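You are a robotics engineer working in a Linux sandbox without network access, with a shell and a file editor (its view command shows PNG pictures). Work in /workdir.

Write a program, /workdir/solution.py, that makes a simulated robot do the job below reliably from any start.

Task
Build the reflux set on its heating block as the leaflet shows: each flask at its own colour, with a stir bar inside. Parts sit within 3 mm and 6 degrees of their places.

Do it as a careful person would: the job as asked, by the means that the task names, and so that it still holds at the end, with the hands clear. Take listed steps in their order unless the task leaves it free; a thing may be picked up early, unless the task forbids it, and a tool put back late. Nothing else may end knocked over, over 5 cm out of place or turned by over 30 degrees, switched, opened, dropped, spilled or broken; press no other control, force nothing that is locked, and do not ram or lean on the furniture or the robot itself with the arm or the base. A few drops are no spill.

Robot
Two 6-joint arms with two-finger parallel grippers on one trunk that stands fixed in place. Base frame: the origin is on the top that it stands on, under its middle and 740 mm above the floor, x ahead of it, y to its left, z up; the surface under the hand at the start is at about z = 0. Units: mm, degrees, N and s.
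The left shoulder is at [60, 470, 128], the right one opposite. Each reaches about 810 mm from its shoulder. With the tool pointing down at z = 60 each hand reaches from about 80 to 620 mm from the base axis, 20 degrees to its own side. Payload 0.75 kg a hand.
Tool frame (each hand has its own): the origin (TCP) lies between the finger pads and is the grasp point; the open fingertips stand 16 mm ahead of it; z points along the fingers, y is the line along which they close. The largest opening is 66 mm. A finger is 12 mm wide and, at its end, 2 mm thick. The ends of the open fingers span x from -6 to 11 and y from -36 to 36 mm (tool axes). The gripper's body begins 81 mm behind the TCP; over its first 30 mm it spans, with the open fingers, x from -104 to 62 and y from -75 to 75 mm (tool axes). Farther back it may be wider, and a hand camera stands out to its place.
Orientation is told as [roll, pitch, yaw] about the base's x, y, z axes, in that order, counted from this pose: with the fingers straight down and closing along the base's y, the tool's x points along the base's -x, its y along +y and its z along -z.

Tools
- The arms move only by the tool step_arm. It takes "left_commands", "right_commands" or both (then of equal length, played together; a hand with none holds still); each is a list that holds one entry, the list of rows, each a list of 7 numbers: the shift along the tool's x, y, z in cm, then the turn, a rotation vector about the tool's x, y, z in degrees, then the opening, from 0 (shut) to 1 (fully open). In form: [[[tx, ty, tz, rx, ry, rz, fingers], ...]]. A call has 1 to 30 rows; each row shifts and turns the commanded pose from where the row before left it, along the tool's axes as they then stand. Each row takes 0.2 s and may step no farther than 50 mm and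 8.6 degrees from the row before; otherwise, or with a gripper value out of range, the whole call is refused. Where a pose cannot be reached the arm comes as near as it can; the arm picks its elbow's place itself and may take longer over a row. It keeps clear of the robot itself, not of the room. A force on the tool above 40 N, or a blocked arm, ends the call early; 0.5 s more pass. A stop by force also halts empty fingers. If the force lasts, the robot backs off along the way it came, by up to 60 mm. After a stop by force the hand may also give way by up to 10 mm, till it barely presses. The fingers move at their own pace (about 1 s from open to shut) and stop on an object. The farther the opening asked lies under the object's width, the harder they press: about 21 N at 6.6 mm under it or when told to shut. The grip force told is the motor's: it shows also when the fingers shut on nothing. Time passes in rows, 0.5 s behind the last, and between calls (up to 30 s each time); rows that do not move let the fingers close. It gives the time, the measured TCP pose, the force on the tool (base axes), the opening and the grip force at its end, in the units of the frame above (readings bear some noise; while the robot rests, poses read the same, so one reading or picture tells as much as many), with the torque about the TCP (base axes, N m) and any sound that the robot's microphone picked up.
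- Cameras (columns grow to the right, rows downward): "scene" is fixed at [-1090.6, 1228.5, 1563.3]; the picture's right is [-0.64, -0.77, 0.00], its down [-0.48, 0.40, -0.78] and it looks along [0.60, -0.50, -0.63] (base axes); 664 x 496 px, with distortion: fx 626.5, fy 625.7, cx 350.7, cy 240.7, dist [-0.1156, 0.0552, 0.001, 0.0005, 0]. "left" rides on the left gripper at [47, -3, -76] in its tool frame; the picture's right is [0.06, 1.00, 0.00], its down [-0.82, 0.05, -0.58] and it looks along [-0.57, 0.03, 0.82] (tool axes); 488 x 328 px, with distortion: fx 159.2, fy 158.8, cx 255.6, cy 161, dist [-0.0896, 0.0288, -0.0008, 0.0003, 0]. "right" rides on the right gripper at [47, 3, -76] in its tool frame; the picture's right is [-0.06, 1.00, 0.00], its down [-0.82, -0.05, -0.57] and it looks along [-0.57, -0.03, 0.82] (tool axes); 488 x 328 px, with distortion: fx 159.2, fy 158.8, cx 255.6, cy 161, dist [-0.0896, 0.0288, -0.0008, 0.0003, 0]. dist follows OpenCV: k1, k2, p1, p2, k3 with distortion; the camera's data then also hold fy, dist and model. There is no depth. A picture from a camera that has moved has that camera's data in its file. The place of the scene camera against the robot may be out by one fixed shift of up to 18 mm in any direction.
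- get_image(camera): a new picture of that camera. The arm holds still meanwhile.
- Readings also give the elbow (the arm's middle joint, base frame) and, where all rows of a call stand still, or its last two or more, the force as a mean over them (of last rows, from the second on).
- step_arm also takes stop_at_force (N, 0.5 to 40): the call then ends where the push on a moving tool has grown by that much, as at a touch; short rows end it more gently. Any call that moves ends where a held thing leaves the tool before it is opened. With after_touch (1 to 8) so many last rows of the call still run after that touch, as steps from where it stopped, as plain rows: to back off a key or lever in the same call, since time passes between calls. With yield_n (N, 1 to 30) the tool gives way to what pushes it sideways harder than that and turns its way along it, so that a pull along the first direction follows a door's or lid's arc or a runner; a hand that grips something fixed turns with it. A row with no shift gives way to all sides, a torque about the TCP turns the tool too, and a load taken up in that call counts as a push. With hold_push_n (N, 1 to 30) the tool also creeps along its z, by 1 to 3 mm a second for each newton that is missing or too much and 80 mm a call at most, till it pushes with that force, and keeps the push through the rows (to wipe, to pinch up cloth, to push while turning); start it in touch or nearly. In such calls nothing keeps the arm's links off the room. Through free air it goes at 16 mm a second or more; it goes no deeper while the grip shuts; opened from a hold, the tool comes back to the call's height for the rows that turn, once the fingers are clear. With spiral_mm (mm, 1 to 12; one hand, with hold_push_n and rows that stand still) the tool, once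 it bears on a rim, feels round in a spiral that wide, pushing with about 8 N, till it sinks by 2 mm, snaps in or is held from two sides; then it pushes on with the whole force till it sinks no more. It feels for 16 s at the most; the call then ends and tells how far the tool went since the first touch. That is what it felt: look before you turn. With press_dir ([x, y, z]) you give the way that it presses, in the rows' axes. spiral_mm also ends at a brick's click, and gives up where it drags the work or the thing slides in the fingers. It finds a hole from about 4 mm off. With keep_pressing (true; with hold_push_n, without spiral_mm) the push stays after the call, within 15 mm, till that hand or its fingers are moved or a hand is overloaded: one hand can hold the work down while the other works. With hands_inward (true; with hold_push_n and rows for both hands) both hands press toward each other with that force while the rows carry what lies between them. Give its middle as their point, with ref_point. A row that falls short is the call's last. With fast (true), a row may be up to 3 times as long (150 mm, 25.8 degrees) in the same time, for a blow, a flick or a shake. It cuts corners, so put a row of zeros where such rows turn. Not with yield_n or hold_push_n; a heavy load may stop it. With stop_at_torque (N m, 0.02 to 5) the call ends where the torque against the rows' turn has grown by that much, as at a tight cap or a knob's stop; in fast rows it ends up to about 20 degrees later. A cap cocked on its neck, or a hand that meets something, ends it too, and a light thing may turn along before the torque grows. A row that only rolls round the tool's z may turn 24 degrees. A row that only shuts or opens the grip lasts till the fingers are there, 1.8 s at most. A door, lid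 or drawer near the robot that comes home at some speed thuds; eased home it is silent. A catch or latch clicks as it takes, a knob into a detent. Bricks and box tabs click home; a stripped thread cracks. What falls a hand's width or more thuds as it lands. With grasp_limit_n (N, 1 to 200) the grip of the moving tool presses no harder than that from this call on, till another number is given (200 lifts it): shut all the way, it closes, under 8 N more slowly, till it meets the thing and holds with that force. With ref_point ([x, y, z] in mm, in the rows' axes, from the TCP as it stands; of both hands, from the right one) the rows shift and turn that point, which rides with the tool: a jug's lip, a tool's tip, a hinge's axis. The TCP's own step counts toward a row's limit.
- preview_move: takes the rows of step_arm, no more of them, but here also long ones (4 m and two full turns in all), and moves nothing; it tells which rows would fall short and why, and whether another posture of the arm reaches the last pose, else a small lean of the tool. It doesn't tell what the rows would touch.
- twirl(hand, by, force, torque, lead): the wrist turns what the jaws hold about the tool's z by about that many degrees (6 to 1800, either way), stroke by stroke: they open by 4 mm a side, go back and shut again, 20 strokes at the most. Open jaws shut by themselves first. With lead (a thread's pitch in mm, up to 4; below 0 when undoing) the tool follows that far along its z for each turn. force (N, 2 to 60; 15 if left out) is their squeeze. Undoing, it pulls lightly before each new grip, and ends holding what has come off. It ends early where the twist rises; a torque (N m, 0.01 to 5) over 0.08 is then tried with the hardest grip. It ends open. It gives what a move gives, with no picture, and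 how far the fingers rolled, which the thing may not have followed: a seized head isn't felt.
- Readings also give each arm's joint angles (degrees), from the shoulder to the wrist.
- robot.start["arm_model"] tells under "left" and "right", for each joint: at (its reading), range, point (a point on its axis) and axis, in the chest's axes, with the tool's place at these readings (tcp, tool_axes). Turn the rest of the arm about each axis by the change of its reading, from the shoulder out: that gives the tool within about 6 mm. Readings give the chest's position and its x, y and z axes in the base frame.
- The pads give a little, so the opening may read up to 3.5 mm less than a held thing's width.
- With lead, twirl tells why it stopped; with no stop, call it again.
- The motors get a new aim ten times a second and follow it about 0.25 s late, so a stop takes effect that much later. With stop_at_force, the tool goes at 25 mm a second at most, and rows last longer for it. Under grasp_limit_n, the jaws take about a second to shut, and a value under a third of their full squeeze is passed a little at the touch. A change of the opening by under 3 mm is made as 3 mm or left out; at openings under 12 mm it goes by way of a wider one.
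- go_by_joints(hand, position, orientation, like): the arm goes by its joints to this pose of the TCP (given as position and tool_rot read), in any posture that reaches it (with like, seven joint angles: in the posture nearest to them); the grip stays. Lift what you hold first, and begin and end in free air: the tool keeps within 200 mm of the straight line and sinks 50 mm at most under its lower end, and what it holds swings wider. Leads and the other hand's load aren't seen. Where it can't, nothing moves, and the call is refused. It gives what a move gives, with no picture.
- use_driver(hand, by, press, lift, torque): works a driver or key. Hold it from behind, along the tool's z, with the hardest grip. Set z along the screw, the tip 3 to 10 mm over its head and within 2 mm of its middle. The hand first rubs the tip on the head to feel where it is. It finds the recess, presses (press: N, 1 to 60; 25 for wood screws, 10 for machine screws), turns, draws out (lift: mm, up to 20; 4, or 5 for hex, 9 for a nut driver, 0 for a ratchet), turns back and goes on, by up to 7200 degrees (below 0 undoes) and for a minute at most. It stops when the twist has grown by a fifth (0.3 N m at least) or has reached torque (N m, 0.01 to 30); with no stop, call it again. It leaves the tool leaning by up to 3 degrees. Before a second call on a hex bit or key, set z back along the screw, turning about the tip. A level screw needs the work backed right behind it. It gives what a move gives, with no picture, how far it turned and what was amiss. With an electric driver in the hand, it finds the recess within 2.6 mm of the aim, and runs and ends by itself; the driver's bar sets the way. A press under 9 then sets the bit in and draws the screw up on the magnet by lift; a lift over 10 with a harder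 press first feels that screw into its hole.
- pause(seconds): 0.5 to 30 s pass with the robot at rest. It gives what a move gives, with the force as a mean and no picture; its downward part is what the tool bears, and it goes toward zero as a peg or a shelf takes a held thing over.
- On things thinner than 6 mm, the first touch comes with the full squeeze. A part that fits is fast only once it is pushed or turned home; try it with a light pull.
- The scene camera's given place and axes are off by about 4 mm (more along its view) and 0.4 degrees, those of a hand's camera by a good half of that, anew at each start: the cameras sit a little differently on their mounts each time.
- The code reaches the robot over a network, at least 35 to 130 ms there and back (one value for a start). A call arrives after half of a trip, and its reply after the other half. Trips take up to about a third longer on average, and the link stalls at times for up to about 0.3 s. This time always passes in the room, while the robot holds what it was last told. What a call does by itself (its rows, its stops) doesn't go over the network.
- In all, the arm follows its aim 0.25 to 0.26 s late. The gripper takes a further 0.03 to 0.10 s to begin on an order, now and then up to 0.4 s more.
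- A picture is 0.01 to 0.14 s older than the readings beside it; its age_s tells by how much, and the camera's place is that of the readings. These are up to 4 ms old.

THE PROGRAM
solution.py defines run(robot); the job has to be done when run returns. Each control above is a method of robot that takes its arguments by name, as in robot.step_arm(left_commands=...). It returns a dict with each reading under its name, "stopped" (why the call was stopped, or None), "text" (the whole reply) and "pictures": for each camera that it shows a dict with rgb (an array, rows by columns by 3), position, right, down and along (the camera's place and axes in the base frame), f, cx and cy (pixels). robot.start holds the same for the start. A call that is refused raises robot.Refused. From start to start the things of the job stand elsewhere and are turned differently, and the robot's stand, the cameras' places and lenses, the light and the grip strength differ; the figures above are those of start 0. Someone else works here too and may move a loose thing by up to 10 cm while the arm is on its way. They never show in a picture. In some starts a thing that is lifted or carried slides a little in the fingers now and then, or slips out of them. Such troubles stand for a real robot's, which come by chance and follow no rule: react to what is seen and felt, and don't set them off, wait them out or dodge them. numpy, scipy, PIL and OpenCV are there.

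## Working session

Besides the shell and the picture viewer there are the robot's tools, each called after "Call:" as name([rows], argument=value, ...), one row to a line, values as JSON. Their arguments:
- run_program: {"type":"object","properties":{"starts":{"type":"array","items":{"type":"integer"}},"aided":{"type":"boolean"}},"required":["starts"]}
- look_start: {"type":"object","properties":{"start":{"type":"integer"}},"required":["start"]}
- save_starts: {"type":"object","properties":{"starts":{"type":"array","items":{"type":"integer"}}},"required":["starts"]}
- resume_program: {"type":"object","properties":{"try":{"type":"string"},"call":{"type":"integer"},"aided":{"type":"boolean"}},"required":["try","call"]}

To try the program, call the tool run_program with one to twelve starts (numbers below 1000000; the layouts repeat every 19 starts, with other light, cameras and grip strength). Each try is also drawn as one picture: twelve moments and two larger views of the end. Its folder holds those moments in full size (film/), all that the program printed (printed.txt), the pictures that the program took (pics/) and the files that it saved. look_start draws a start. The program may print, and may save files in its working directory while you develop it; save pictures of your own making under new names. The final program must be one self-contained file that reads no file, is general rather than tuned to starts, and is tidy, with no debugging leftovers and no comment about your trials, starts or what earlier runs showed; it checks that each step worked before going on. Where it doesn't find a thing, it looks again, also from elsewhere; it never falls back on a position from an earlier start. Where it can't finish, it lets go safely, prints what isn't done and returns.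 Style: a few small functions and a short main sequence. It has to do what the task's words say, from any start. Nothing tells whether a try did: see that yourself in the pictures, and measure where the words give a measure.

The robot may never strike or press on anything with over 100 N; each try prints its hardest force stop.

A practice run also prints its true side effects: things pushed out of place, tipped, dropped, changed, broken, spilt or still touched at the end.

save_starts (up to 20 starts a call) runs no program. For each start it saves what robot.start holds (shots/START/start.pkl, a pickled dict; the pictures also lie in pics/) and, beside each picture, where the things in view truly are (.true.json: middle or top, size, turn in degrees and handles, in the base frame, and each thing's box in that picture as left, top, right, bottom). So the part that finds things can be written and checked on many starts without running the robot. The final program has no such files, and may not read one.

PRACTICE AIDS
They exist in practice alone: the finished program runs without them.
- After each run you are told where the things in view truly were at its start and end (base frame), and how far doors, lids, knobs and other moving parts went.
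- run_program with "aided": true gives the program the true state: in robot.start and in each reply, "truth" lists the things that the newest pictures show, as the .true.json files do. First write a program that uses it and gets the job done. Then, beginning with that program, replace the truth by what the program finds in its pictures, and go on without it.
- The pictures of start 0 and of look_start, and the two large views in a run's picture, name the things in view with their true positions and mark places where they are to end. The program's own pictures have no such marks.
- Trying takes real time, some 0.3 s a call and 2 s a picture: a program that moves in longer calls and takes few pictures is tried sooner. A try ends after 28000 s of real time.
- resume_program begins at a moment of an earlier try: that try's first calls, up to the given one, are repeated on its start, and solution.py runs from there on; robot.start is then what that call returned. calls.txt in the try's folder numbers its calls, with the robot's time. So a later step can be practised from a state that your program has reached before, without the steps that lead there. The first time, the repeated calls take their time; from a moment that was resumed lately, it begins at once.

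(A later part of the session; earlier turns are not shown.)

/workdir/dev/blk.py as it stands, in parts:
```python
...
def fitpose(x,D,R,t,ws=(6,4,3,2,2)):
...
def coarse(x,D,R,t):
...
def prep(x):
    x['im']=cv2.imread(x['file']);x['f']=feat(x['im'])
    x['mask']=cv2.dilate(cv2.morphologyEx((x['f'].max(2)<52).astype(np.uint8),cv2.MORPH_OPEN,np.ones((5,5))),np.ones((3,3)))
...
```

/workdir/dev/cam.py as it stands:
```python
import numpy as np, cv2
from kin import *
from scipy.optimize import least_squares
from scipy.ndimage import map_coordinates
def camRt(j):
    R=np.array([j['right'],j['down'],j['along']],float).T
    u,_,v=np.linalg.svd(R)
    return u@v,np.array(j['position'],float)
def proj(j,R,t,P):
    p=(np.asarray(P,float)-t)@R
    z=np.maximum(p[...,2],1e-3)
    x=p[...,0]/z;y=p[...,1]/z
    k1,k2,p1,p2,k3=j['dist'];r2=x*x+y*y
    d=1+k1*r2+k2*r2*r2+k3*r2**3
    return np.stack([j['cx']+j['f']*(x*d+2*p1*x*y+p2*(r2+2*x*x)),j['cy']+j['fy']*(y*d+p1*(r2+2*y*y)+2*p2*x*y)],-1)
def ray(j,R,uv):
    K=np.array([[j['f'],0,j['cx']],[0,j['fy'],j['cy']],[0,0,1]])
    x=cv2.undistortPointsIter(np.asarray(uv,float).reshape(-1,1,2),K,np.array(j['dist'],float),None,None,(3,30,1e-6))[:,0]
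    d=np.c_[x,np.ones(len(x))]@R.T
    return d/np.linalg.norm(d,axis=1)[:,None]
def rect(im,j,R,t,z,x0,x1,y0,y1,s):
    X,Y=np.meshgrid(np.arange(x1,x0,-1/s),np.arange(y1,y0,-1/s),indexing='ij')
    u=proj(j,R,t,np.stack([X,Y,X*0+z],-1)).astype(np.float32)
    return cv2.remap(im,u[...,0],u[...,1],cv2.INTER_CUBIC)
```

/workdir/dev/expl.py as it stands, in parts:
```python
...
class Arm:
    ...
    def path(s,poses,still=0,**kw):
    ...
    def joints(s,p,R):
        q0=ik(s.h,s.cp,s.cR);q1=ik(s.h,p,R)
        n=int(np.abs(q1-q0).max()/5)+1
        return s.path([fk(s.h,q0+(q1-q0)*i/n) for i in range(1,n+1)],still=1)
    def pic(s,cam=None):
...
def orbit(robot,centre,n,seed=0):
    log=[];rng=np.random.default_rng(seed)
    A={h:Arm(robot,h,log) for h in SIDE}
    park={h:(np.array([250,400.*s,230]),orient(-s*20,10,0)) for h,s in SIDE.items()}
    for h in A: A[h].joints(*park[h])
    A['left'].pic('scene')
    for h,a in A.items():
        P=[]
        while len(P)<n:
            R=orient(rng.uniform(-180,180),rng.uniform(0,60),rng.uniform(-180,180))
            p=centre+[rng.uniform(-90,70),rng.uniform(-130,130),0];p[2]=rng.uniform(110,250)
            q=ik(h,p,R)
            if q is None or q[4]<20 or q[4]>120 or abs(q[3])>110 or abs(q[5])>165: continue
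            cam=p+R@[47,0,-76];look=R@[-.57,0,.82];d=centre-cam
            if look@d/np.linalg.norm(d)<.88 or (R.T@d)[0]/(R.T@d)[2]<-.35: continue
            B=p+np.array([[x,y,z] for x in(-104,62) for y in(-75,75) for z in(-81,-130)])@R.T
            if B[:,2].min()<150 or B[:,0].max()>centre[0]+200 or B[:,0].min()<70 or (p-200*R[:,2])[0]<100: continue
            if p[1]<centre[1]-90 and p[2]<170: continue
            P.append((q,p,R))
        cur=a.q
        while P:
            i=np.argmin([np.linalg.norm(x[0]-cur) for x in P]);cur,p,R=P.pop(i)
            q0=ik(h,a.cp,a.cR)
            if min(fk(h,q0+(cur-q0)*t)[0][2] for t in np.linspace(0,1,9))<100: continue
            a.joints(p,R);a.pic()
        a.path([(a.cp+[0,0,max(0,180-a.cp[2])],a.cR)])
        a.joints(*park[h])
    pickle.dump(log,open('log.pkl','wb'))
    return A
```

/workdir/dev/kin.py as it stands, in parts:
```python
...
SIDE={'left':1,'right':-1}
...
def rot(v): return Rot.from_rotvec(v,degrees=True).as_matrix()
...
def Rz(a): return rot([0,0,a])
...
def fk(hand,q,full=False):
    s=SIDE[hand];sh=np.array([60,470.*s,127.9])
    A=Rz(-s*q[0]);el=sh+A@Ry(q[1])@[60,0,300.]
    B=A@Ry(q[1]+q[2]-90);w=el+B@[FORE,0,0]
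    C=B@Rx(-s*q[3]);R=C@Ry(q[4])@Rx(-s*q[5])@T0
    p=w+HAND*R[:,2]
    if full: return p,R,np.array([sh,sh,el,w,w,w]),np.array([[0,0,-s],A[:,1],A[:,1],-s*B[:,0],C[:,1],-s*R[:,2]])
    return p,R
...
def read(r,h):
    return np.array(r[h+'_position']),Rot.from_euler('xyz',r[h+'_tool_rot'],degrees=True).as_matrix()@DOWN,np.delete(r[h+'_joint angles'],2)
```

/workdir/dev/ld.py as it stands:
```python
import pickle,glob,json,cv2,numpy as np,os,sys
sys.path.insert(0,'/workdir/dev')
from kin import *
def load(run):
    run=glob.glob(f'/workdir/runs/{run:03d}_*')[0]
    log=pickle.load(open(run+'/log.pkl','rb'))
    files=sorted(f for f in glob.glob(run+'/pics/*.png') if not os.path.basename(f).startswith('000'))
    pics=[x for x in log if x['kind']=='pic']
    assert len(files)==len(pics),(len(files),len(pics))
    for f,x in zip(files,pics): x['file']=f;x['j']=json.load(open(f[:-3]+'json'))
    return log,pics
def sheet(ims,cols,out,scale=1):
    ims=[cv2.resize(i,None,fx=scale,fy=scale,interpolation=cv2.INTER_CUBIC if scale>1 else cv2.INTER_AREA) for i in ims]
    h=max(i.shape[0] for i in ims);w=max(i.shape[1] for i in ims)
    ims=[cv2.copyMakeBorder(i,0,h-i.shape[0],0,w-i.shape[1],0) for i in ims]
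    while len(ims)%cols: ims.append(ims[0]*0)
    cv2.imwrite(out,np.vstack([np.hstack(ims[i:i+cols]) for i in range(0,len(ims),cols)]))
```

View /workdir/v/a.png

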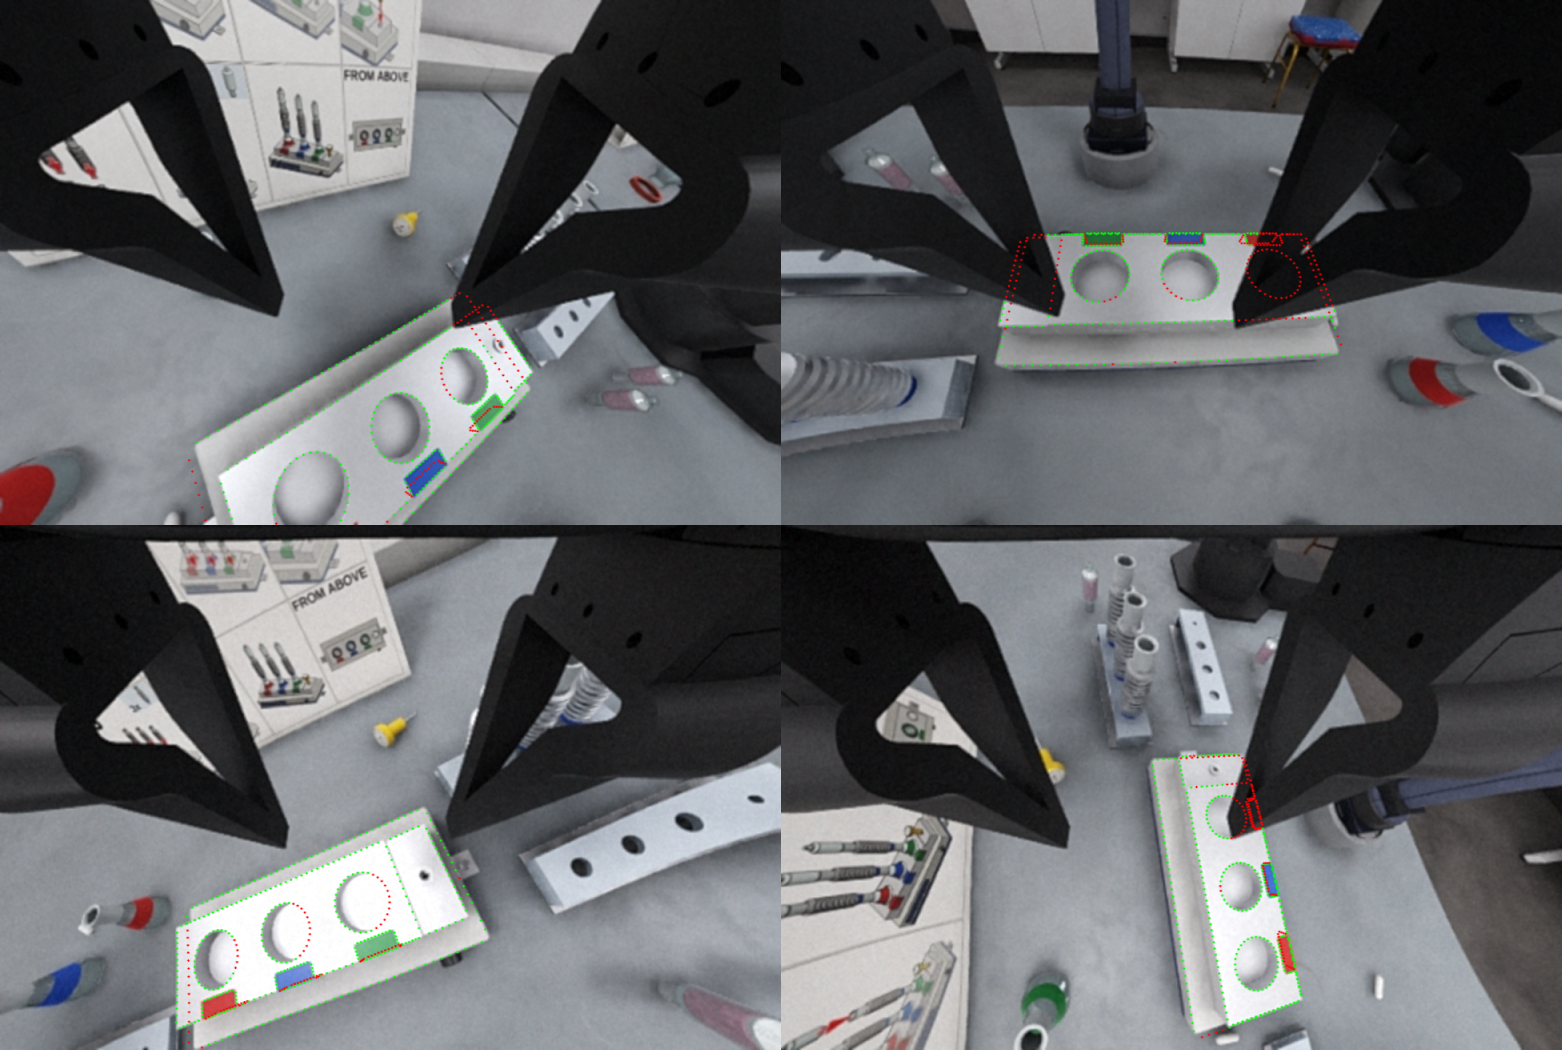

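```bash
cd /workdir/dev; cat > kerr.py <<'E'
from ld import *
from cam import *
np.set_printoptions(precision=2,suppress=True,linewidth=160)
D,pics=pickle.load(open(sys.argv[1] if len(sys.argv)>1 else 'fit3.pkl','rb'))
def grav(h,q):
    p,R,pts,ax=fk(h,q,True)
    m=[(1,0.8,(pts[1]+pts[2])/2),(2,.35,pts[2]*.65+pts[3]*.35),(3,.45,pts[2]*.2+pts[3]*.8),(4,.12,pts[4]+R[:,2]*40),(5,.7,p+R@[-10,0,-95])]
    return np.array([sum(np.cross(c-pts[j],[0,0,-9.81*w])@ax[j] for i,w,c in m if i>=j)/1000 for j in range(6)])
for h in SIDE:
    X=[x for x in pics if x['cam']==h]
    for x in X:
        Rc,tc=camRt(x['j']);x['mount']=(x['R'].T@Rc,x['R'].T@(tc-x['p']));x['g']=grav(h,x['q'])
    print(h,np.std([x['mount'][1] for x in X],0),np.mean([x['mount'][1] for x in X],0))
    def res(v,use,out=False):
        v=v*use;r=[]
        for x in X:
            q=x['q']+v[10:16]+v[16:22]*x['g']+v[22:28]*np.tanh(x['g']/.05)
            p0,R0=fk(h,x['q']);p,R=fk(h,q);p=p-p0+x['p'];R=R@R0.T@x['R']
            Rc=R@rot(v[4:7])@x['mount'][0];tc=p+R@(x['mount'][1]+v[7:10])
            Rt=Rz(v[3])@x['pose'][0];tt=Rz(v[3])@(x['pose'][1]*(1+v[28]/100))+[208+v[0],67+v[1],v[2]]
            r.append(np.r_[Rot.from_matrix(Rt@Rc.T).as_rotvec(degrees=True)*3,tt-tc])
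        r=np.array(r)
        return r if out else np.r_[r.ravel(),v*.05]
    for name,idx in[('none',range(4)),('mount',range(10)),('offs',[*range(4),*range(10,16)]),('mount+offs',range(16)),('+grav',range(22)),('+back',range(29))]:
        use=np.zeros(29);use[list(idx)]=1
        o=least_squares(res,np.zeros(29),args=(use,),loss='soft_l1');r=res(o.x,use,True);r[:,:3]/=3
        v=o.x*use
        print(name,'rms',np.sqrt((r**2).mean(0)),'\n   blk',v[:4],'mount',v[4:10],'off',v[10:16],'g',v[16:22],'b',v[22:])
E
python3 kerr.py
```

```text
left [0.54 0.74 0.21] [ 46.98  -2.92 -76.17]
none rms [0.5  3.27 0.53 2.12 3.37 3.09] 
   blk [4.84 0.44 3.01 1.71] mount [-0.  0. -0.  0.  0.  0.] off [-0.  0.  0.  0.  0.  0.] g [0. 0. 0. 0. 0. 0.] b [ 0. -0.  0.  0.  0.  0. -0.]
mount rms [0.88 3.   0.49 1.78 1.79 3.09] 
   blk [ 4.14  2.06  8.05 -0.27] mount [-0.21  0.16  2.4   0.32  0.36 -5.19] off [-0.  0.  0.  0.  0.  0.] g [-0.  0.  0.  0.  0.  0.] b [-0.  0.  0.  0.  0.  0.  0.]
offs rms [0.24 0.38 0.17 1.74 2.03 1.57] 
   blk [ 0.46 -4.1   2.06 -0.74] mount [-0. -0.  0. -0.  0. -0.] off [ 1.51  0.14  0.01 -2.88 -1.68 -1.13] g [-0.  0. -0. -0.  0.  0.] b [-0. -0. -0. -0.  0.  0. -0.]
mount+offs rms [0.22 0.35 0.14 1.35 1.35 1.6 ] 
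   blk [ 1.47 -4.31  3.26 -0.51] mount [ 0.01 -0.16 -0.47 -0.1  -2.26 -1.9 ] off [ 1.41  0.34 -0.17 -2.9  -1.68 -1.54] g [-0.  0. -0.  0. -0.  0.] b [ 0. -0.  0. -0. -0. -0. -0.]
+grav rms [0.23 0.36 0.13 1.34 1.32 1.6 ] 
   blk [ 1.56 -3.95  3.09 -0.47] mount [ 0.01 -0.18 -0.16 -0.1  -1.98 -1.64] off [ 1.38  0.15 -0.72 -2.89 -1.67 -1.23] g [ 0.    0.02  0.16  0.3  -0.25 -1.16] b [-0. -0.  0.  0. -0. -0. -0.]
+back rms [0.23 0.34 0.1  1.15 0.93 1.14] 
   blk [-1.86 -5.34  7.81 -1.  ] mount [-0.01 -0.17 -2.97 -1.97 -3.91  3.03] off [ 2.    0.07 -0.13 -2.88 -1.45 -3.95] g [ 0.    0.    0.01  0.14 -0.03 -1.06] b [-0.    0.07 -0.13  0.01  0.01  0.02 -2.9 ]
right [0.39 0.36 0.15] [ 46.97   2.84 -75.27]
none rms [0.91 2.29 0.29 4.43 3.54 2.86] 
   blk [-6.4  -0.46 -3.06  3.27] mount [ 0. -0.  0.  0.  0. -0.] off [0. 0. 0. 0. 0. 0.] g [ 0. -0.  0.  0.  0. -0.] b [ 0.  0.  0.  0.  0.  0. -0.]
mount rms [1.07 1.11 0.48 1.45 1.53 2.33] 
   blk [-1.16 -0.29  3.43 -0.43] mount [-0.43  0.15  4.26  3.4   2.38 -7.35] off [ 0. -0.  0. -0.  0. -0.] g [ 0.  0.  0. -0. -0. -0.] b [ 0. -0. -0. -0. -0. -0.  0.]
offs rms [0.24 0.36 0.17 3.32 2.88 2.2 ] 
   blk [ 1.01 -0.45 -2.17 -0.11] mount [-0. -0. -0.  0.  0. -0.] off [-0.76 -0.49  0.7   1.72 -0.48  2.92] g [-0.  0.  0. -0. -0.  0.] b [-0. -0. -0.  0.  0.  0.  0.]
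mount+offs rms [0.2  0.34 0.1  1.21 1.17 1.7 ] 
   blk [-0.91 -0.4   6.06  0.3 ] mount [-0.12  0.05  7.4   3.01  5.13 -7.84] off [-0.44  0.14 -0.52  1.68  0.12 -4.41] g [-0. -0.  0.  0. -0. -0.] b [-0. -0.  0. -0.  0.  0.  0.]
+grav rms [0.21 0.33 0.09 1.19 1.19 1.69] 
   blk [-0.54  0.1   5.4   0.32] mount [-0.13  0.04  7.48  2.99  5.19 -7.76] off [-0.46  0.23 -2.17  1.68  0.13 -4.54] g [-0.    0.01  0.38 -0.11 -0.09  2.77] b [-0.  0. -0. -0.  0.  0.  0.]
+back rms [0.2  0.32 0.08 0.98 0.78 1.12] 
   blk [-3.39 -1.49 10.26  0.66] mount [-0.12  0.04  7.79  1.14  5.28 -2.87] off [-0.09  0.21  0.62  1.66  0.01 -4.84] g [ 0.   -0.07 -0.36 -0.51  0.59 -1.07] b [-0.    0.21  0.62  0.05 -0.06  0.21 -3.16]
```

```bash
cd /workdir/dev; python3 - <<'E'
from ld import *
from cam import *
np.set_printoptions(precision=2,suppress=True,linewidth=160)
for s in range(19):
    d=pickle.load(open(f'../shots/{s}/start.pkl','rb'))
    o=[]
    for h in SIDE:
        p,R,q=read(d,h);Rc,tc=camRt(d['pictures'][h]);o+=[(R.T@(tc-p)).round(1),Rot.from_matrix(R.T@Rc).as_euler('ZYX',degrees=True).round(1)]
    print(s,d['chest position'],d['chest axes'][0],d['arm_model']['left']['point'][1],*o,d['pictures']['left']['f'],d['left_position'])
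log,pics=load(3)
for h in SIDE:
    X=[read(x['r'],h) for x in log if x['kind']=='move' and x['h']==h]
    e=np.array([np.r_[p-fk(h,q)[0],R.T@(p-fk(h,q)[0]),Rot.from_matrix(R@fk(h,q)[1].T).as_rotvec(degrees=True)] for p,R,q in X])
    print(e.mean(0),e.std(0))
E
```

```text
0 [0.0, -0.1, 127.9] [1.0, 0.0004, 0.0] [60.0, 470.0, 0.0] [ 47.7  -2.2 -76. ] [ 86.5  -0.  -35.1] [ 47.2   3.2 -75.6] [ 93.4  -0.  -35.1] 159.2 [325.6, 138.1, 233.7]
1 [0.0, 0.1, 128.0] [1.0, 0.0004, 0.0] [60.0, 470.0, 0.0] [ 47.9  -2.3 -76.1] [ 86.5  -0.1 -35.2] [ 46.9   3.5 -75.4] [ 93.4  -0.  -35.1] 159.2 [329.2, 128.7, 233.2]
2 [0.1, 0.0, 128.0] [1.0, 0.0004, 0.0] [60.0, 470.0, 0.0] [ 47.9  -3.5 -76. ] [ 86.5   0.1 -35. ] [ 47.5   3.2 -75.3] [ 93.4   0.  -35. ] 159.2 [315.4, 160.3, 265.3]
3 [-0.2, -0.1, 128.0] [1.0, 0.0004, 0.0] [60.0, 470.0, 0.0] [ 46.5  -3.3 -76.4] [ 86.7  -0.  -35.1] [ 47.1   2.4 -75.3] [ 93.4   0.  -35.1] 159.2 [318.3, 153.4, 233.6]
4 [0.1, 0.1, 128.0] [1.0, 0.0004, 0.0] [60.0, 470.0, 0.0] [ 46.3  -3.8 -76.1] [ 86.6   0.  -35.1] [ 47.2   2.3 -75.4] [ 93.4  -0.  -35.1] 159.2 [273.4, 93.6, 286.5]
5 [0.0, 0.2, 127.8] [1.0, 0.0004, 0.0] [60.0, 470.0, 0.0] [ 45.9  -2.9 -76. ] [ 86.5   0.  -35.1] [ 46.5   2.4 -75.1] [ 93.3  -0.  -35.1] 159.2 [341.7, 240.6, 234.6]
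6 [0.1, 0.1, 128.1] [1.0, 0.0004, 0.0] [60.0, 470.0, 0.0] [ 47.2  -3.7 -76. ] [ 86.5  -0.  -35.1] [ 47.5   2.7 -75.2] [ 93.4  -0.  -35.1] 159.2 [335.1, 110.9, 233.1]
7 [0.1, -0.1, 128.0] [1.0, 0.0, 0.0] [60.0, 470.0, 0.0] [ 46.8  -3.6 -75.9] [ 86.5  -0.1 -35. ] [ 47.3   2.9 -75.2] [ 93.4  -0.1 -35. ] 159.2 [343.2, 79.6, 232.6]
8 [0.1, -0.1, 128.0] [1.0, 0.0004, 0.0] [60.0, 470.0, 0.0] [ 46.7  -1.5 -76.3] [ 86.6  -0.1 -35.1] [ 46.4   3.  -75.3] [ 93.4   0.  -35.1] 159.2 [340.1, 95.3, 265.9]
9 [-0.0, 0.1, 128.2] [1.0, 0.0004, 0.0] [60.0, 470.0, 0.0] [ 48.1  -2.  -76. ] [ 86.6  -0.1 -35.1] [ 47.4   3.5 -75.3] [ 93.4  -0.  -35.1] 159.2 [322.0, 144.9, 233.7]
10 [0.2, -0.1, 128.0] [1.0, 0.0004, 0.0] [60.0, 470.0, 0.0] [ 46.8  -3.5 -75.9] [ 86.6   0.1 -35.1] [ 47.3   2.4 -75.7] [ 93.5   0.1 -35. ] 159.2 [330.3, 124.6, 233.6]
11 [-0.0, 0.1, 128.1] [1.0, 0.0, 0.0] [60.0, 470.0, 0.0] [ 46.6  -4.  -76. ] [ 86.6  -0.  -35.1] [ 47.3   2.4 -75.4] [ 93.5  -0.  -35.1] 159.2 [319.7, 149.9, 234.1]
12 [-0.1, 0.1, 127.9] [1.0, 0.0004, 0.0] [60.0, 470.0, 0.0] [ 47.5  -3.6 -76.2] [ 86.7  -0.1 -35.2] [ 47.3   2.3 -75.6] [ 93.5  -0.1 -35.1] 159.2 [309.1, 171.7, 234.5]
13 [-0.0, 0.1, 128.0] [1.0, 0.0004, 0.0] [60.0, 470.0, 0.0] [ 47.2  -3.8 -75.7] [ 86.6   0.  -35.1] [ 47.4   2.7 -75.3] [ 93.4  -0.  -35.1] 159.2 [317.5, 154.4, 270.6]
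14 [-0.1, 0.1, 128.2] [1.0, 0.0004, 0.0] [60.0, 470.0, 0.0] [ 47.2  -1.8 -76.1] [ 86.6   0.1 -35. ] [ 46.7   3.1 -75.2] [ 93.4   0.  -35. ] 159.2 [329.2, 127.9, 259.2]
15 [0.1, 0.0, 128.0] [1.0, 0.0004, 0.0] [60.0, 470.0, 0.0] [ 47.5  -2.3 -75.8] [ 86.7   0.1 -35.1] [ 47.    3.2 -75.5] [ 93.6   0.  -35. ] 159.2 [341.2, 88.9, 233.2]
16 [0.1, 0.1, 127.9] [1.0, 0.0004, 0.0] [60.0, 470.0, 0.0] [ 48.   -2.8 -76.5] [ 86.6  -0.  -35.1] [ 47.1   3.3 -75.3] [ 93.5  -0.  -35.1] 159.2 [316.7, 156.9, 234.2]
17 [0.1, -0.1, 128.1] [1.0, 0.0004, 0.0] [60.0, 470.0, 0.0] [ 46.4  -1.9 -76.2] [ 86.5   0.1 -35.1] [ 46.4   2.7 -75.5] [ 93.4   0.  -35. ] 159.2 [319.3, 151.3, 234.3]
18 [0.0, 0.2, 127.9] [1.0, 0.0, 0.0] [60.0, 470.0, 0.0] [ 47.6  -3.4 -76. ] [ 86.6   0.1 -35. ] [ 47.6   3.  -75.4] [ 93.5   0.  -35. ] 159.2 [345.1, 236.8, 234.8]
[-0.14  0.34  0.12 -0.02 -0.05 -0.13 -0.01  0.    0.05] [0.25 0.23 0.34 0.34 0.37 0.32 0.06 0.06 0.05]
[-0.11 -0.26  0.27 -0.05 -0.08 -0.3   0.03 -0.   -0.06] [0.28 0.2  0.37 0.31 0.3  0.35 0.07 0.06 0.05]
```

Call:
save_starts(starts=[19,20,38,39,1000,1001])

```text
shots/19: start.pkl, pics/000_scene.true.json, pics/000_right.true.json, pics/000_left.true.json
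shots/20: start.pkl, pics/000_scene.true.json, pics/000_right.true.json, pics/000_left.true.json
shots/38: start.pkl, pics/000_scene.true.json, pics/000_right.true.json, pics/000_left.true.json
shots/39: start.pkl, pics/000_scene.true.json, pics/000_right.true.json, pics/000_left.true.json
shots/1000: start.pkl, pics/000_scene.true.json, pics/000_right.true.json, pics/000_left.true.json
shots/1001: start.pkl, pics/000_scene.true.json, pics/000_right.true.json, pics/000_left.true.json
```

```bash
cd /workdir/dev; python3 - <<'E'
from ld import *
from cam import *
np.set_printoptions(precision=2,suppress=True,linewidth=160)
log,pics=load(3)
for x in pics[1:37:3]+pics[37::4]:
    Rc,tc=camRt(x['j']);p,R=x['p'],x['R']
    print(x['q'],(R.T@(tc-p)).round(1),Rot.from_matrix(R.T@Rc).as_euler('ZYX',degrees=True).round(1),(tc-p-R@[47,-3*SIDE[x['h']],-76]).round(1),x['j']['age_s'])
for s in [0,19,38,1,20,39,1000,1001,12,13]:
    d=pickle.load(open(f'../shots/{s}/start.pkl','rb'))
    o=[]
    for h in SIDE:
        p,R,q=read(d,h);Rc,tc=camRt(d['pictures'][h]);o+=[(R.T@(tc-p)).round(1),Rot.from_matrix(R.T@Rc).as_euler('ZYX',degrees=True).round(1)]
    c=d['pictures']
    print(s,*o,[c['left'][k] for k in('f','cx','cy')],c['left']['dist'][0],d['left_position'],c['scene']['position'],c['scene']['f'])
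E
```

```text
[50.6 17.2 78.2 20.3 87.  15.7] [ 47.9  -2.9 -76.3] [ 86.6  -0.1 -35.2] [-0.6  0.6  0.4] 0.038
[ 77.9  11.3  84.  -14.   84.   -9.6] [ 47.6  -3.6 -76.5] [ 86.5   0.1 -35.2] [-0.7  0.6  0.3] 0.03
[ 62.5  18.9  71.7   5.9  87.5 -77.2] [ 46.4  -3.9 -76. ] [ 86.5   0.  -35.1] [-1.1  0.3  0.1] 0.022
[ 66.6  14.5  79.4  -4.3  72.5 -77.4] [ 46.6  -3.5 -76.4] [ 86.6   0.1 -35.1] [-0.7  0.2  0.3] 0.042
[ 49.1 -13.  105.5  16.1  71.4 -81.6] [ 47.   -3.7 -76.3] [ 86.6   0.  -35.1] [-0.5  0.5  0.1] 0.043
[  52.7    8.7   82.8   16.1   82.3 -135.2] [ 46.5  -3.5 -76.4] [ 86.6   0.1 -35.1] [-0.4  0.7  0.4] 0.048
[  71.7   15.2   71.3   -7.7   89.3 -125.7] [ 46.2  -3.1 -76.3] [ 86.6   0.  -35. ] [-0.8  0.3  0.1] 0.028
[ 30.5   6.2  99.9  46.1  91.9 -58. ] [ 47.6  -3.6 -75.5] [ 86.6   0.  -35.1] [-0.9  0.3 -0.2] 0.025
[ 66.3  31.9  42.9   0.7 101.7  87.3] [ 47.4  -2.3 -76.1] [ 86.6  -0.2 -35.1] [-0.7  0.5  0.1] 0.047
[ 56.7  26.8  49.1  13.1 101.6 134.9] [ 46.6  -1.7 -76. ] [ 86.6  -0.1 -35. ] [-1.2  0.7  0.1] 0.039
[ 65.2  15.2  80.7   5.8  84.8 145.5] [ 46.8  -2.1 -76.3] [ 86.5  -0.  -35.1] [-0.8  0.3  0.3] 0.049
[52.6  8.6 97.5 17.1 66.9 78.7] [ 47.3  -1.7 -76.2] [ 86.6  -0.1 -35.1] [-0.9  1.1  0.1] 0.024
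[51.2  7.9 87.2 23.6 72.6 23.4] [ 46.8   3.1 -75.5] [ 93.4  -0.1 -35.1] [ 0.1  0.3 -0.5] 0.036
[71.1 23.7 55.3 -2.  88.4 93. ] [ 47.1   3.4 -75.3] [ 93.4  -0.1 -35.1] [ 0.1  0.5 -0.6] 0.024
[ 77.5  42.3  21.5 -14.  110.   -0.3] [ 46.6   2.7 -75.3] [ 93.4  -0.1 -35. ] [ 0.5  0.4 -0.5] 0.047
[ 59.1  31.6  67.4  23.2  71.8 -20.9] [ 46.7   2.7 -75.4] [ 93.5  -0.  -35. ] [ 0.2  0.4 -0.6] 0.031
[73.7 21.6 84.5 -9.5 53.4 -1.6] [ 46.6   2.7 -75.2] [ 93.4  -0.1 -35.1] [ 0.5  0.6 -0.6] 0.04
[ 65.2  33.   54.5  12.5  88.5 125.6] [ 47.    3.  -75.3] [ 93.5  -0.  -35.1] [-0.1  0.2 -0.7] 0.046
[ 77.3  41.   38.9  -4.2 100.5 161.5] [ 47.7   3.2 -75.4] [ 93.4   0.  -35.2] [ 0.2  0.7 -0.6] 0.043
[75.2 10.5 89.7 -7.2 48.9 63.3] [ 47.3   3.1 -75.2] [ 93.4  -0.1 -35.2] [-0.1  0.4 -0.7] 0.041
[  72.5   28.    59.1   -8.6   86.  -128.7] [ 47.1   2.6 -75.3] [ 93.4   0.1 -35. ] [ 0.1  0.5 -0.6] 0.043
0 [ 47.7  -2.2 -76. ] [ 86.5  -0.  -35.1] [ 47.2   3.2 -75.6] [ 93.4  -0.  -35.1] [159.2, 255.6, 161.0] -0.0896 [325.6, 138.1, 233.7] [-1090.6  1228.5  1563.3] 626.5
19 [ 46.   -2.4 -76.1] [ 86.6   0.1 -35. ] [ 47.1   2.6 -75.1] [ 93.4   0.  -35.1] [159.2, 255.6, 161.0] -0.0896 [308.8, 173.2, 234.5] [-207.1 -422.8  874. ] 536.8
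38 [ 46.7  -1.6 -76.2] [ 86.6   0.  -35.2] [ 46.5   3.  -75.2] [ 93.5   0.1 -35.1] [159.2, 255.6, 161.0] -0.0896 [311.9, 167.2, 234.3] [  -3.1  191.5 1098.5] 441.0
1 [ 47.9  -2.3 -76.1] [ 86.5  -0.1 -35.2] [ 46.9   3.5 -75.4] [ 93.4  -0.  -35.1] [159.2, 255.6, 161.0] -0.0896 [329.2, 128.7, 233.2] [-312.8  598.3  673. ] 555.0
20 [ 46.9  -2.2 -75.9] [ 86.6   0.  -35.1] [ 46.8   3.  -75.4] [ 93.4  -0.  -35. ] [159.2, 255.6, 161.0] -0.0896 [319.3, 153.7, 284.7] [-477.6 -848.8  822.4] 626.5
39 [ 46.3  -3.  -76.2] [ 86.5  -0.1 -35. ] [ 46.7   2.1 -75.5] [ 93.4  -0.1 -35. ] [159.2, 255.6, 161.0] -0.0896 [304.6, 181.0, 277.9] [-468.9  766.1  954.6] 626.5
1000 [ 47.6  -3.2 -75.8] [ 86.6  -0.  -35.1] [ 47.4   3.1 -75.3] [ 93.5   0.  -35.1] [159.2, 255.6, 161.0] -0.0896 [321.4, 148.7, 281.6] [-259.8 -439.1  728. ] 556.8
1001 [ 47.6  -2.6 -76.2] [ 86.6  -0.  -35.1] [ 47.4   3.3 -75.2] [ 93.3  -0.1 -35.1] [159.2, 255.6, 161.0] -0.0896 [319.9, 148.6, 234.2] [-291.3 -483.1  623.4] 501.3
12 [ 47.5  -3.6 -76.2] [ 86.7  -0.1 -35.2] [ 47.3   2.3 -75.6] [ 93.5  -0.1 -35.1] [159.2, 255.6, 161.0] -0.0896 [309.1, 171.7, 234.5] [-259.   769.2 1150.8] 626.5
13 [ 47.2  -3.8 -75.7] [ 86.6   0.  -35.1] [ 47.4   2.7 -75.3] [ 93.4  -0.  -35.1] [159.2, 255.6, 161.0] -0.0896 [317.5, 154.4, 270.6] [-276.9 -505.7  609.5] 498.5
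```

```bash
cd /workdir/dev; cat > blkall.py <<'E'
from blk import *
D=dict(h=62,pitch=68,rw=21.9,x0=-38,x1=38,y0=-101.6,y1=108,lw=15.8,lx=-26.4,lf=-38.7,lz=46.7,ye=-137.3,h2=58,hb=32,bx0=-60,bx1=60,by0=-146,by1=128,hy=-118,hx=0,hr=2.8)
out={}
for s in range(19):
    x=dict(file=f'../shots/{s}/pics/000_scene.png',j=json.load(open(f'../shots/{s}/pics/000_scene.json')));prep(x)
    R,t=camRt(x['j']);best=None
    for c in [(220,30),(220,90),(280,30),(280,90),(340,60),(340,120),(280,140)]:
        p=fitpose(x,D,*coarse(x,D,R,t-[*c,0]),ws=(3,2))
        if best is None or x['good']>best[0]: best=(x['good'],p)
    Rb,tb=best[1];P=np.array([[0,0,62.],[0,68,62],[0,-68,62]]);d=ray(x['j'],R,proj(x['j'],Rb,tb,P));W=t+d*((62-t[2])/d[:,2])[:,None]
    out[s]=W[0].round().tolist();print(s,best[0],W[0].round(),np.degrees(np.arctan2(*(W[1]-W[2])[:2]*[-1,1])).round(1),(np.linalg.norm(W[1]-W[2])/2).round(1))
json.dump(out,open('blocks.json','w'))
E
python3 blkall.py
```

```text
0 313 [275.  68.  62.] 0.5 69.0
1 330 [204.  73.  62.] 0.5 68.7
2 150 [305. 114.  62.] 0.2 68.3
3 351 [308. 102.  62.] 0.3 67.9
4 294 [315.  90.  62.] -0.2 69.5
5 178 [320. 100.  62.] 0.3 68.8
6 401 [252.  56.  62.] 0.2 68.0
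7 308 [314.  17.  62.] 0.2 68.6
8 358 [222.  72.  62.] 0.2 68.0
9 348 [245.  79.  62.] 0.1 68.9
10 176 [308.  19.  62.] 0.2 68.0
11 229 [322. 103.  62.] 0.3 69.5
12 193 [308.  97.  62.] -0.2 69.0
13 355 [248.  47.  62.] -0.3 67.3
14 356 [262.  75.  62.] 0.4 68.1
15 320 [259.  75.  62.] -0.2 68.3
16 199 [297. 129.  62.] -0.3 68.4
17 279 [225.  62.  62.] -0.5 68.3
18 277 [238.  61.  62.] 0.2 67.8
```

```bash
cd /workdir/dev; python3 - <<'E'
s=open('expl.py').read()
s=s.replace("still=1)","still=3)").replace("rng.uniform(-90,70),rng.uniform(-130,130),0];p[2]=rng.uniform(110,250)","rng.uniform(-130,100),rng.uniform(-90,250)*SIDE[h],0];p[2]=rng.uniform(110,270)").replace("rng.uniform(0,60)","rng.uniform(0,70)").replace("<.88 or","<.7 or").replace("if p[1]<centre[1]-90 and p[2]<170","if p[1]<centre[1]-90 and min(p[2],B[:,2].min()+10)<175").replace("B[:,2].min()<150","B[:,2].min()<130").replace("<100: continue\n            a.joints","<105: continue\n            a.joints")
s+='''
def which(robot):
    import json
    y=robot.start['left_position']
    T={t['name']:t['centre'] for t in robot.start['truth']}
    for s in range(19):
        for c in ['scene']:
            for t in json.load(open(f'/workdir/shots/{s}/pics/000_{c}.true.json'))['things']:
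                if t['name']=='condenser stand' and np.linalg.norm(np.array(t['centre'])-T[t['name']])<2.5: return s,np.array(json.load(open('/workdir/dev/blocks.json'))[str(s)])
'''
open('expl.py','w').write(s)
E
cat > ../solution.py <<'E'
import sys,os
sys.path.insert(0,'/workdir/dev')
from expl import *
def run(robot):
    s,c=which(robot)
    orbit(robot,c,30,s)
E
```

```text
(no output)
```

Call:
run_program(starts=[3,9,12], aided=true)

```text
start 3: the program ran to its end; ended at 208 s after 130 calls; force stops 0; side effects: none; picture: runs/005_start3/film.png
truly, at the start (base frame, mm): red-banded flask middle [451.0, 269.0, 34.0], turned -56.0 degrees; short stir bar middle [137.0, 324.0, 4.0], turned -168.0 degrees; air condenser middle [419.0, -150.0, 70.0], turned -121.0 degrees; guard tube middle [352.0, -327.0, 34.0], turned -28.0 degrees; blue-banded flask middle [375.0, 370.0, 34.0], turned -124.0 degrees; short stir bar middle [388.0, 234.0, 4.0], turned -89.0 degrees; air condenser middle [390.0, -197.0, 70.0], turned -121.0 degrees; guard tube middle [240.0, -306.0, 34.0], turned 110.0 degrees; green-banded flask middle [372.0, 300.0, 34.0], turned -74.0 degrees; short stir bar middle [202.0, 231.0, 4.0], turned 25.0 degrees; air condenser middle [362.0, -244.0, 70.0], turned -121.0 degrees; guard tube middle [439.0, -36.0, 34.0], turned 134.0 degrees; dial thermometer middle [198.0, -103.0, 9.0], turned -85.0 degrees; guard tube stand middle [268.0, -190.0, 17.0], turned -90.0 degrees; condenser stand middle [390.0, -197.0, 15.0], turned -121.0 degrees; stir bar stand middle [258.0, 350.0, 7.0], turned -90.0 degrees
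truly, at the end (base frame, mm): red-banded flask middle [451.0, 269.0, 34.0], turned -56.0 degrees; short stir bar middle [137.0, 324.0, 4.0], turned -168.0 degrees; air condenser middle [419.0, -150.0, 70.0], turned -121.0 degrees; guard tube middle [352.0, -327.0, 34.0], turned -28.0 degrees; blue-banded flask middle [375.0, 370.0, 34.0], turned -124.0 degrees; short stir bar middle [388.0, 234.0, 4.0], turned -89.0 degrees; air condenser middle [390.0, -197.0, 70.0], turned -121.0 degrees; guard tube middle [240.0, -306.0, 34.0], turned 110.0 degrees; green-banded flask middle [372.0, 300.0, 34.0], turned -74.0 degrees; short stir bar middle [202.0, 231.0, 4.0], turned 25.0 degrees; air condenser middle [362.0, -244.0, 70.0], turned -121.0 degrees; guard tube middle [439.0, -36.0, 34.0], turned 134.0 degrees; dial thermometer middle [198.0, -103.0, 9.0], turned -85.0 degrees; stir bar stand middle [258.0, 350.0, 7.0], turned -90.0 degrees; guard tube stand middle [268.0, -190.0, 17.0], turned -90.0 degrees; condenser stand middle [390.0, -197.0, 15.0], turned -121.0 degrees

start 9: the program ran to its end; ended at 197 s after 129 calls; force stops 0; side effects: none; picture: runs/005_start9/film.png
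truly, at the start (base frame, mm): red-banded flask middle [322.0, 360.0, 34.0], turned 18.0 degrees; short stir bar middle [251.0, 409.0, 4.0], turned -176.0 degrees; air condenser middle [431.0, -79.0, 70.0], turned -107.0 degrees; guard tube middle [365.0, 75.0, 34.0], turned 107.0 degrees; blue-banded flask middle [440.0, 383.0, 34.0], turned 84.0 degrees; short stir bar middle [298.0, 294.0, 4.0], turned -56.0 degrees; air condenser middle [416.0, -132.0, 70.0], turned -107.0 degrees; guard tube middle [178.0, -376.0, 34.0], turned -61.0 degrees; green-banded flask middle [360.0, 234.0, 34.0], turned 23.0 degrees; short stir bar middle [301.0, 230.0, 4.0], turned -31.0 degrees; air condenser middle [400.0, -185.0, 70.0], turned -107.0 degrees; guard tube middle [146.0, -140.0, 34.0], turned 62.0 degrees; dial thermometer middle [238.0, -390.0, 8.0], turned -91.0 degrees; condenser stand middle [416.0, -132.0, 15.0], turned -107.0 degrees; guard tube stand middle [218.0, -240.0, 17.0], turned -90.0 degrees; stir bar stand middle [208.0, 300.0, 7.0], turned -90.0 degrees
truly, at the end (base frame, mm): air condenser middle [431.0, -79.0, 70.0], turned -107.0 degrees; guard tube middle [365.0, 75.0, 34.0], turned 107.0 degrees; air condenser middle [416.0, -132.0, 70.0], turned -107.0 degrees; guard tube middle [178.0, -376.0, 34.0], turned -61.0 degrees; green-banded flask middle [360.0, 234.0, 34.0], turned 23.0 degrees; short stir bar middle [301.0, 230.0, 4.0], turned -31.0 degrees; air condenser middle [400.0, -185.0, 70.0], turned -107.0 degrees; guard tube middle [146.0, -140.0, 34.0], turned 62.0 degrees; dial thermometer middle [238.0, -390.0, 8.0], turned -91.0 degrees; stir bar stand middle [208.0, 300.0, 7.0], turned -90.0 degrees; guard tube stand middle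 [218.0, -240.0, 17.0], turned -90.0 degrees; condenser stand middle [416.0, -132.0, 15.0], turned -107.0 degrees

start 12: the program ran to its end; ended at 195 s after 129 calls; force stops 0; side effects: none; picture: runs/005_start12/film.png
truly, at the start (base frame, mm): red-banded flask middle [347.0, 339.0, 34.0], turned -96.0 degrees; short stir bar middle [402.0, 435.0, 4.0], turned 117.0 degrees; air condenser middle [393.0, -112.0, 70.0], turned -94.0 degrees; guard tube middle [426.0, -39.0, 34.0], turned -98.0 degrees; blue-banded flask middle [308.0, 513.0, 34.0], turned -42.0 degrees; short stir bar middle [114.0, 305.0, 4.0], turned 50.0 degrees; air condenser middle [389.0, -167.0, 70.0], turned -94.0 degrees; guard tube middle [315.0, -193.0, 34.0], turned 25.0 degrees; green-banded flask middle [426.0, 206.0, 34.0], turned -25.0 degrees; short stir bar middle [99.0, 207.0, 4.0], turned 42.0 degrees; air condenser middle [385.0, -222.0, 70.0], turned -94.0 degrees; guard tube middle [461.0, -144.0, 34.0], turned -62.0 degrees; dial thermometer middle [212.0, -291.0, 39.0], turned 164.0 degrees; condenser stand middle [389.0, -167.0, 15.0], turned -94.0 degrees; guard tube stand middle [163.0, -207.0, 17.0], turned -62.0 degrees; stir bar stand middle [258.0, 350.0, 7.0], turned -90.0 degrees
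truly, at the end (base frame, mm): red-banded flask middle [347.0, 339.0, 34.0], turned -96.0 degrees; short stir bar middle [402.0, 435.0, 4.0], turned 117.0 degrees; air condenser middle [393.0, -112.0, 70.0], turned -94.0 degrees; guard tube middle [426.0, -39.0, 34.0], turned -98.0 degrees; blue-banded flask middle [308.0, 513.0, 34.0], turned -42.0 degrees; air condenser middle [389.0, -167.0, 70.0], turned -94.0 degrees; guard tube middle [315.0, -193.0, 34.0], turned 25.0 degrees; green-banded flask middle [426.0, 206.0, 34.0], turned -25.0 degrees; short stir bar middle [99.0, 207.0, 4.0], turned 42.0 degrees; air condenser middle [385.0, -222.0, 70.0], turned -94.0 degrees; guard tube middle [461.0, -144.0, 34.0], turned -62.0 degrees; dial thermometer middle [212.0, -291.0, 39.0], turned 164.0 degrees; stir bar stand middle [258.0, 350.0, 7.0], turned -90.0 degrees; guard tube stand middle [163.0, -207.0, 17.0], turned -62.0 degrees; condenser stand middle [389.0, -167.0, 15.0], turned -94.0 degrees; reflux leaflet middle [605.0, 224.0, 133.0], turned -99.0 degrees
```

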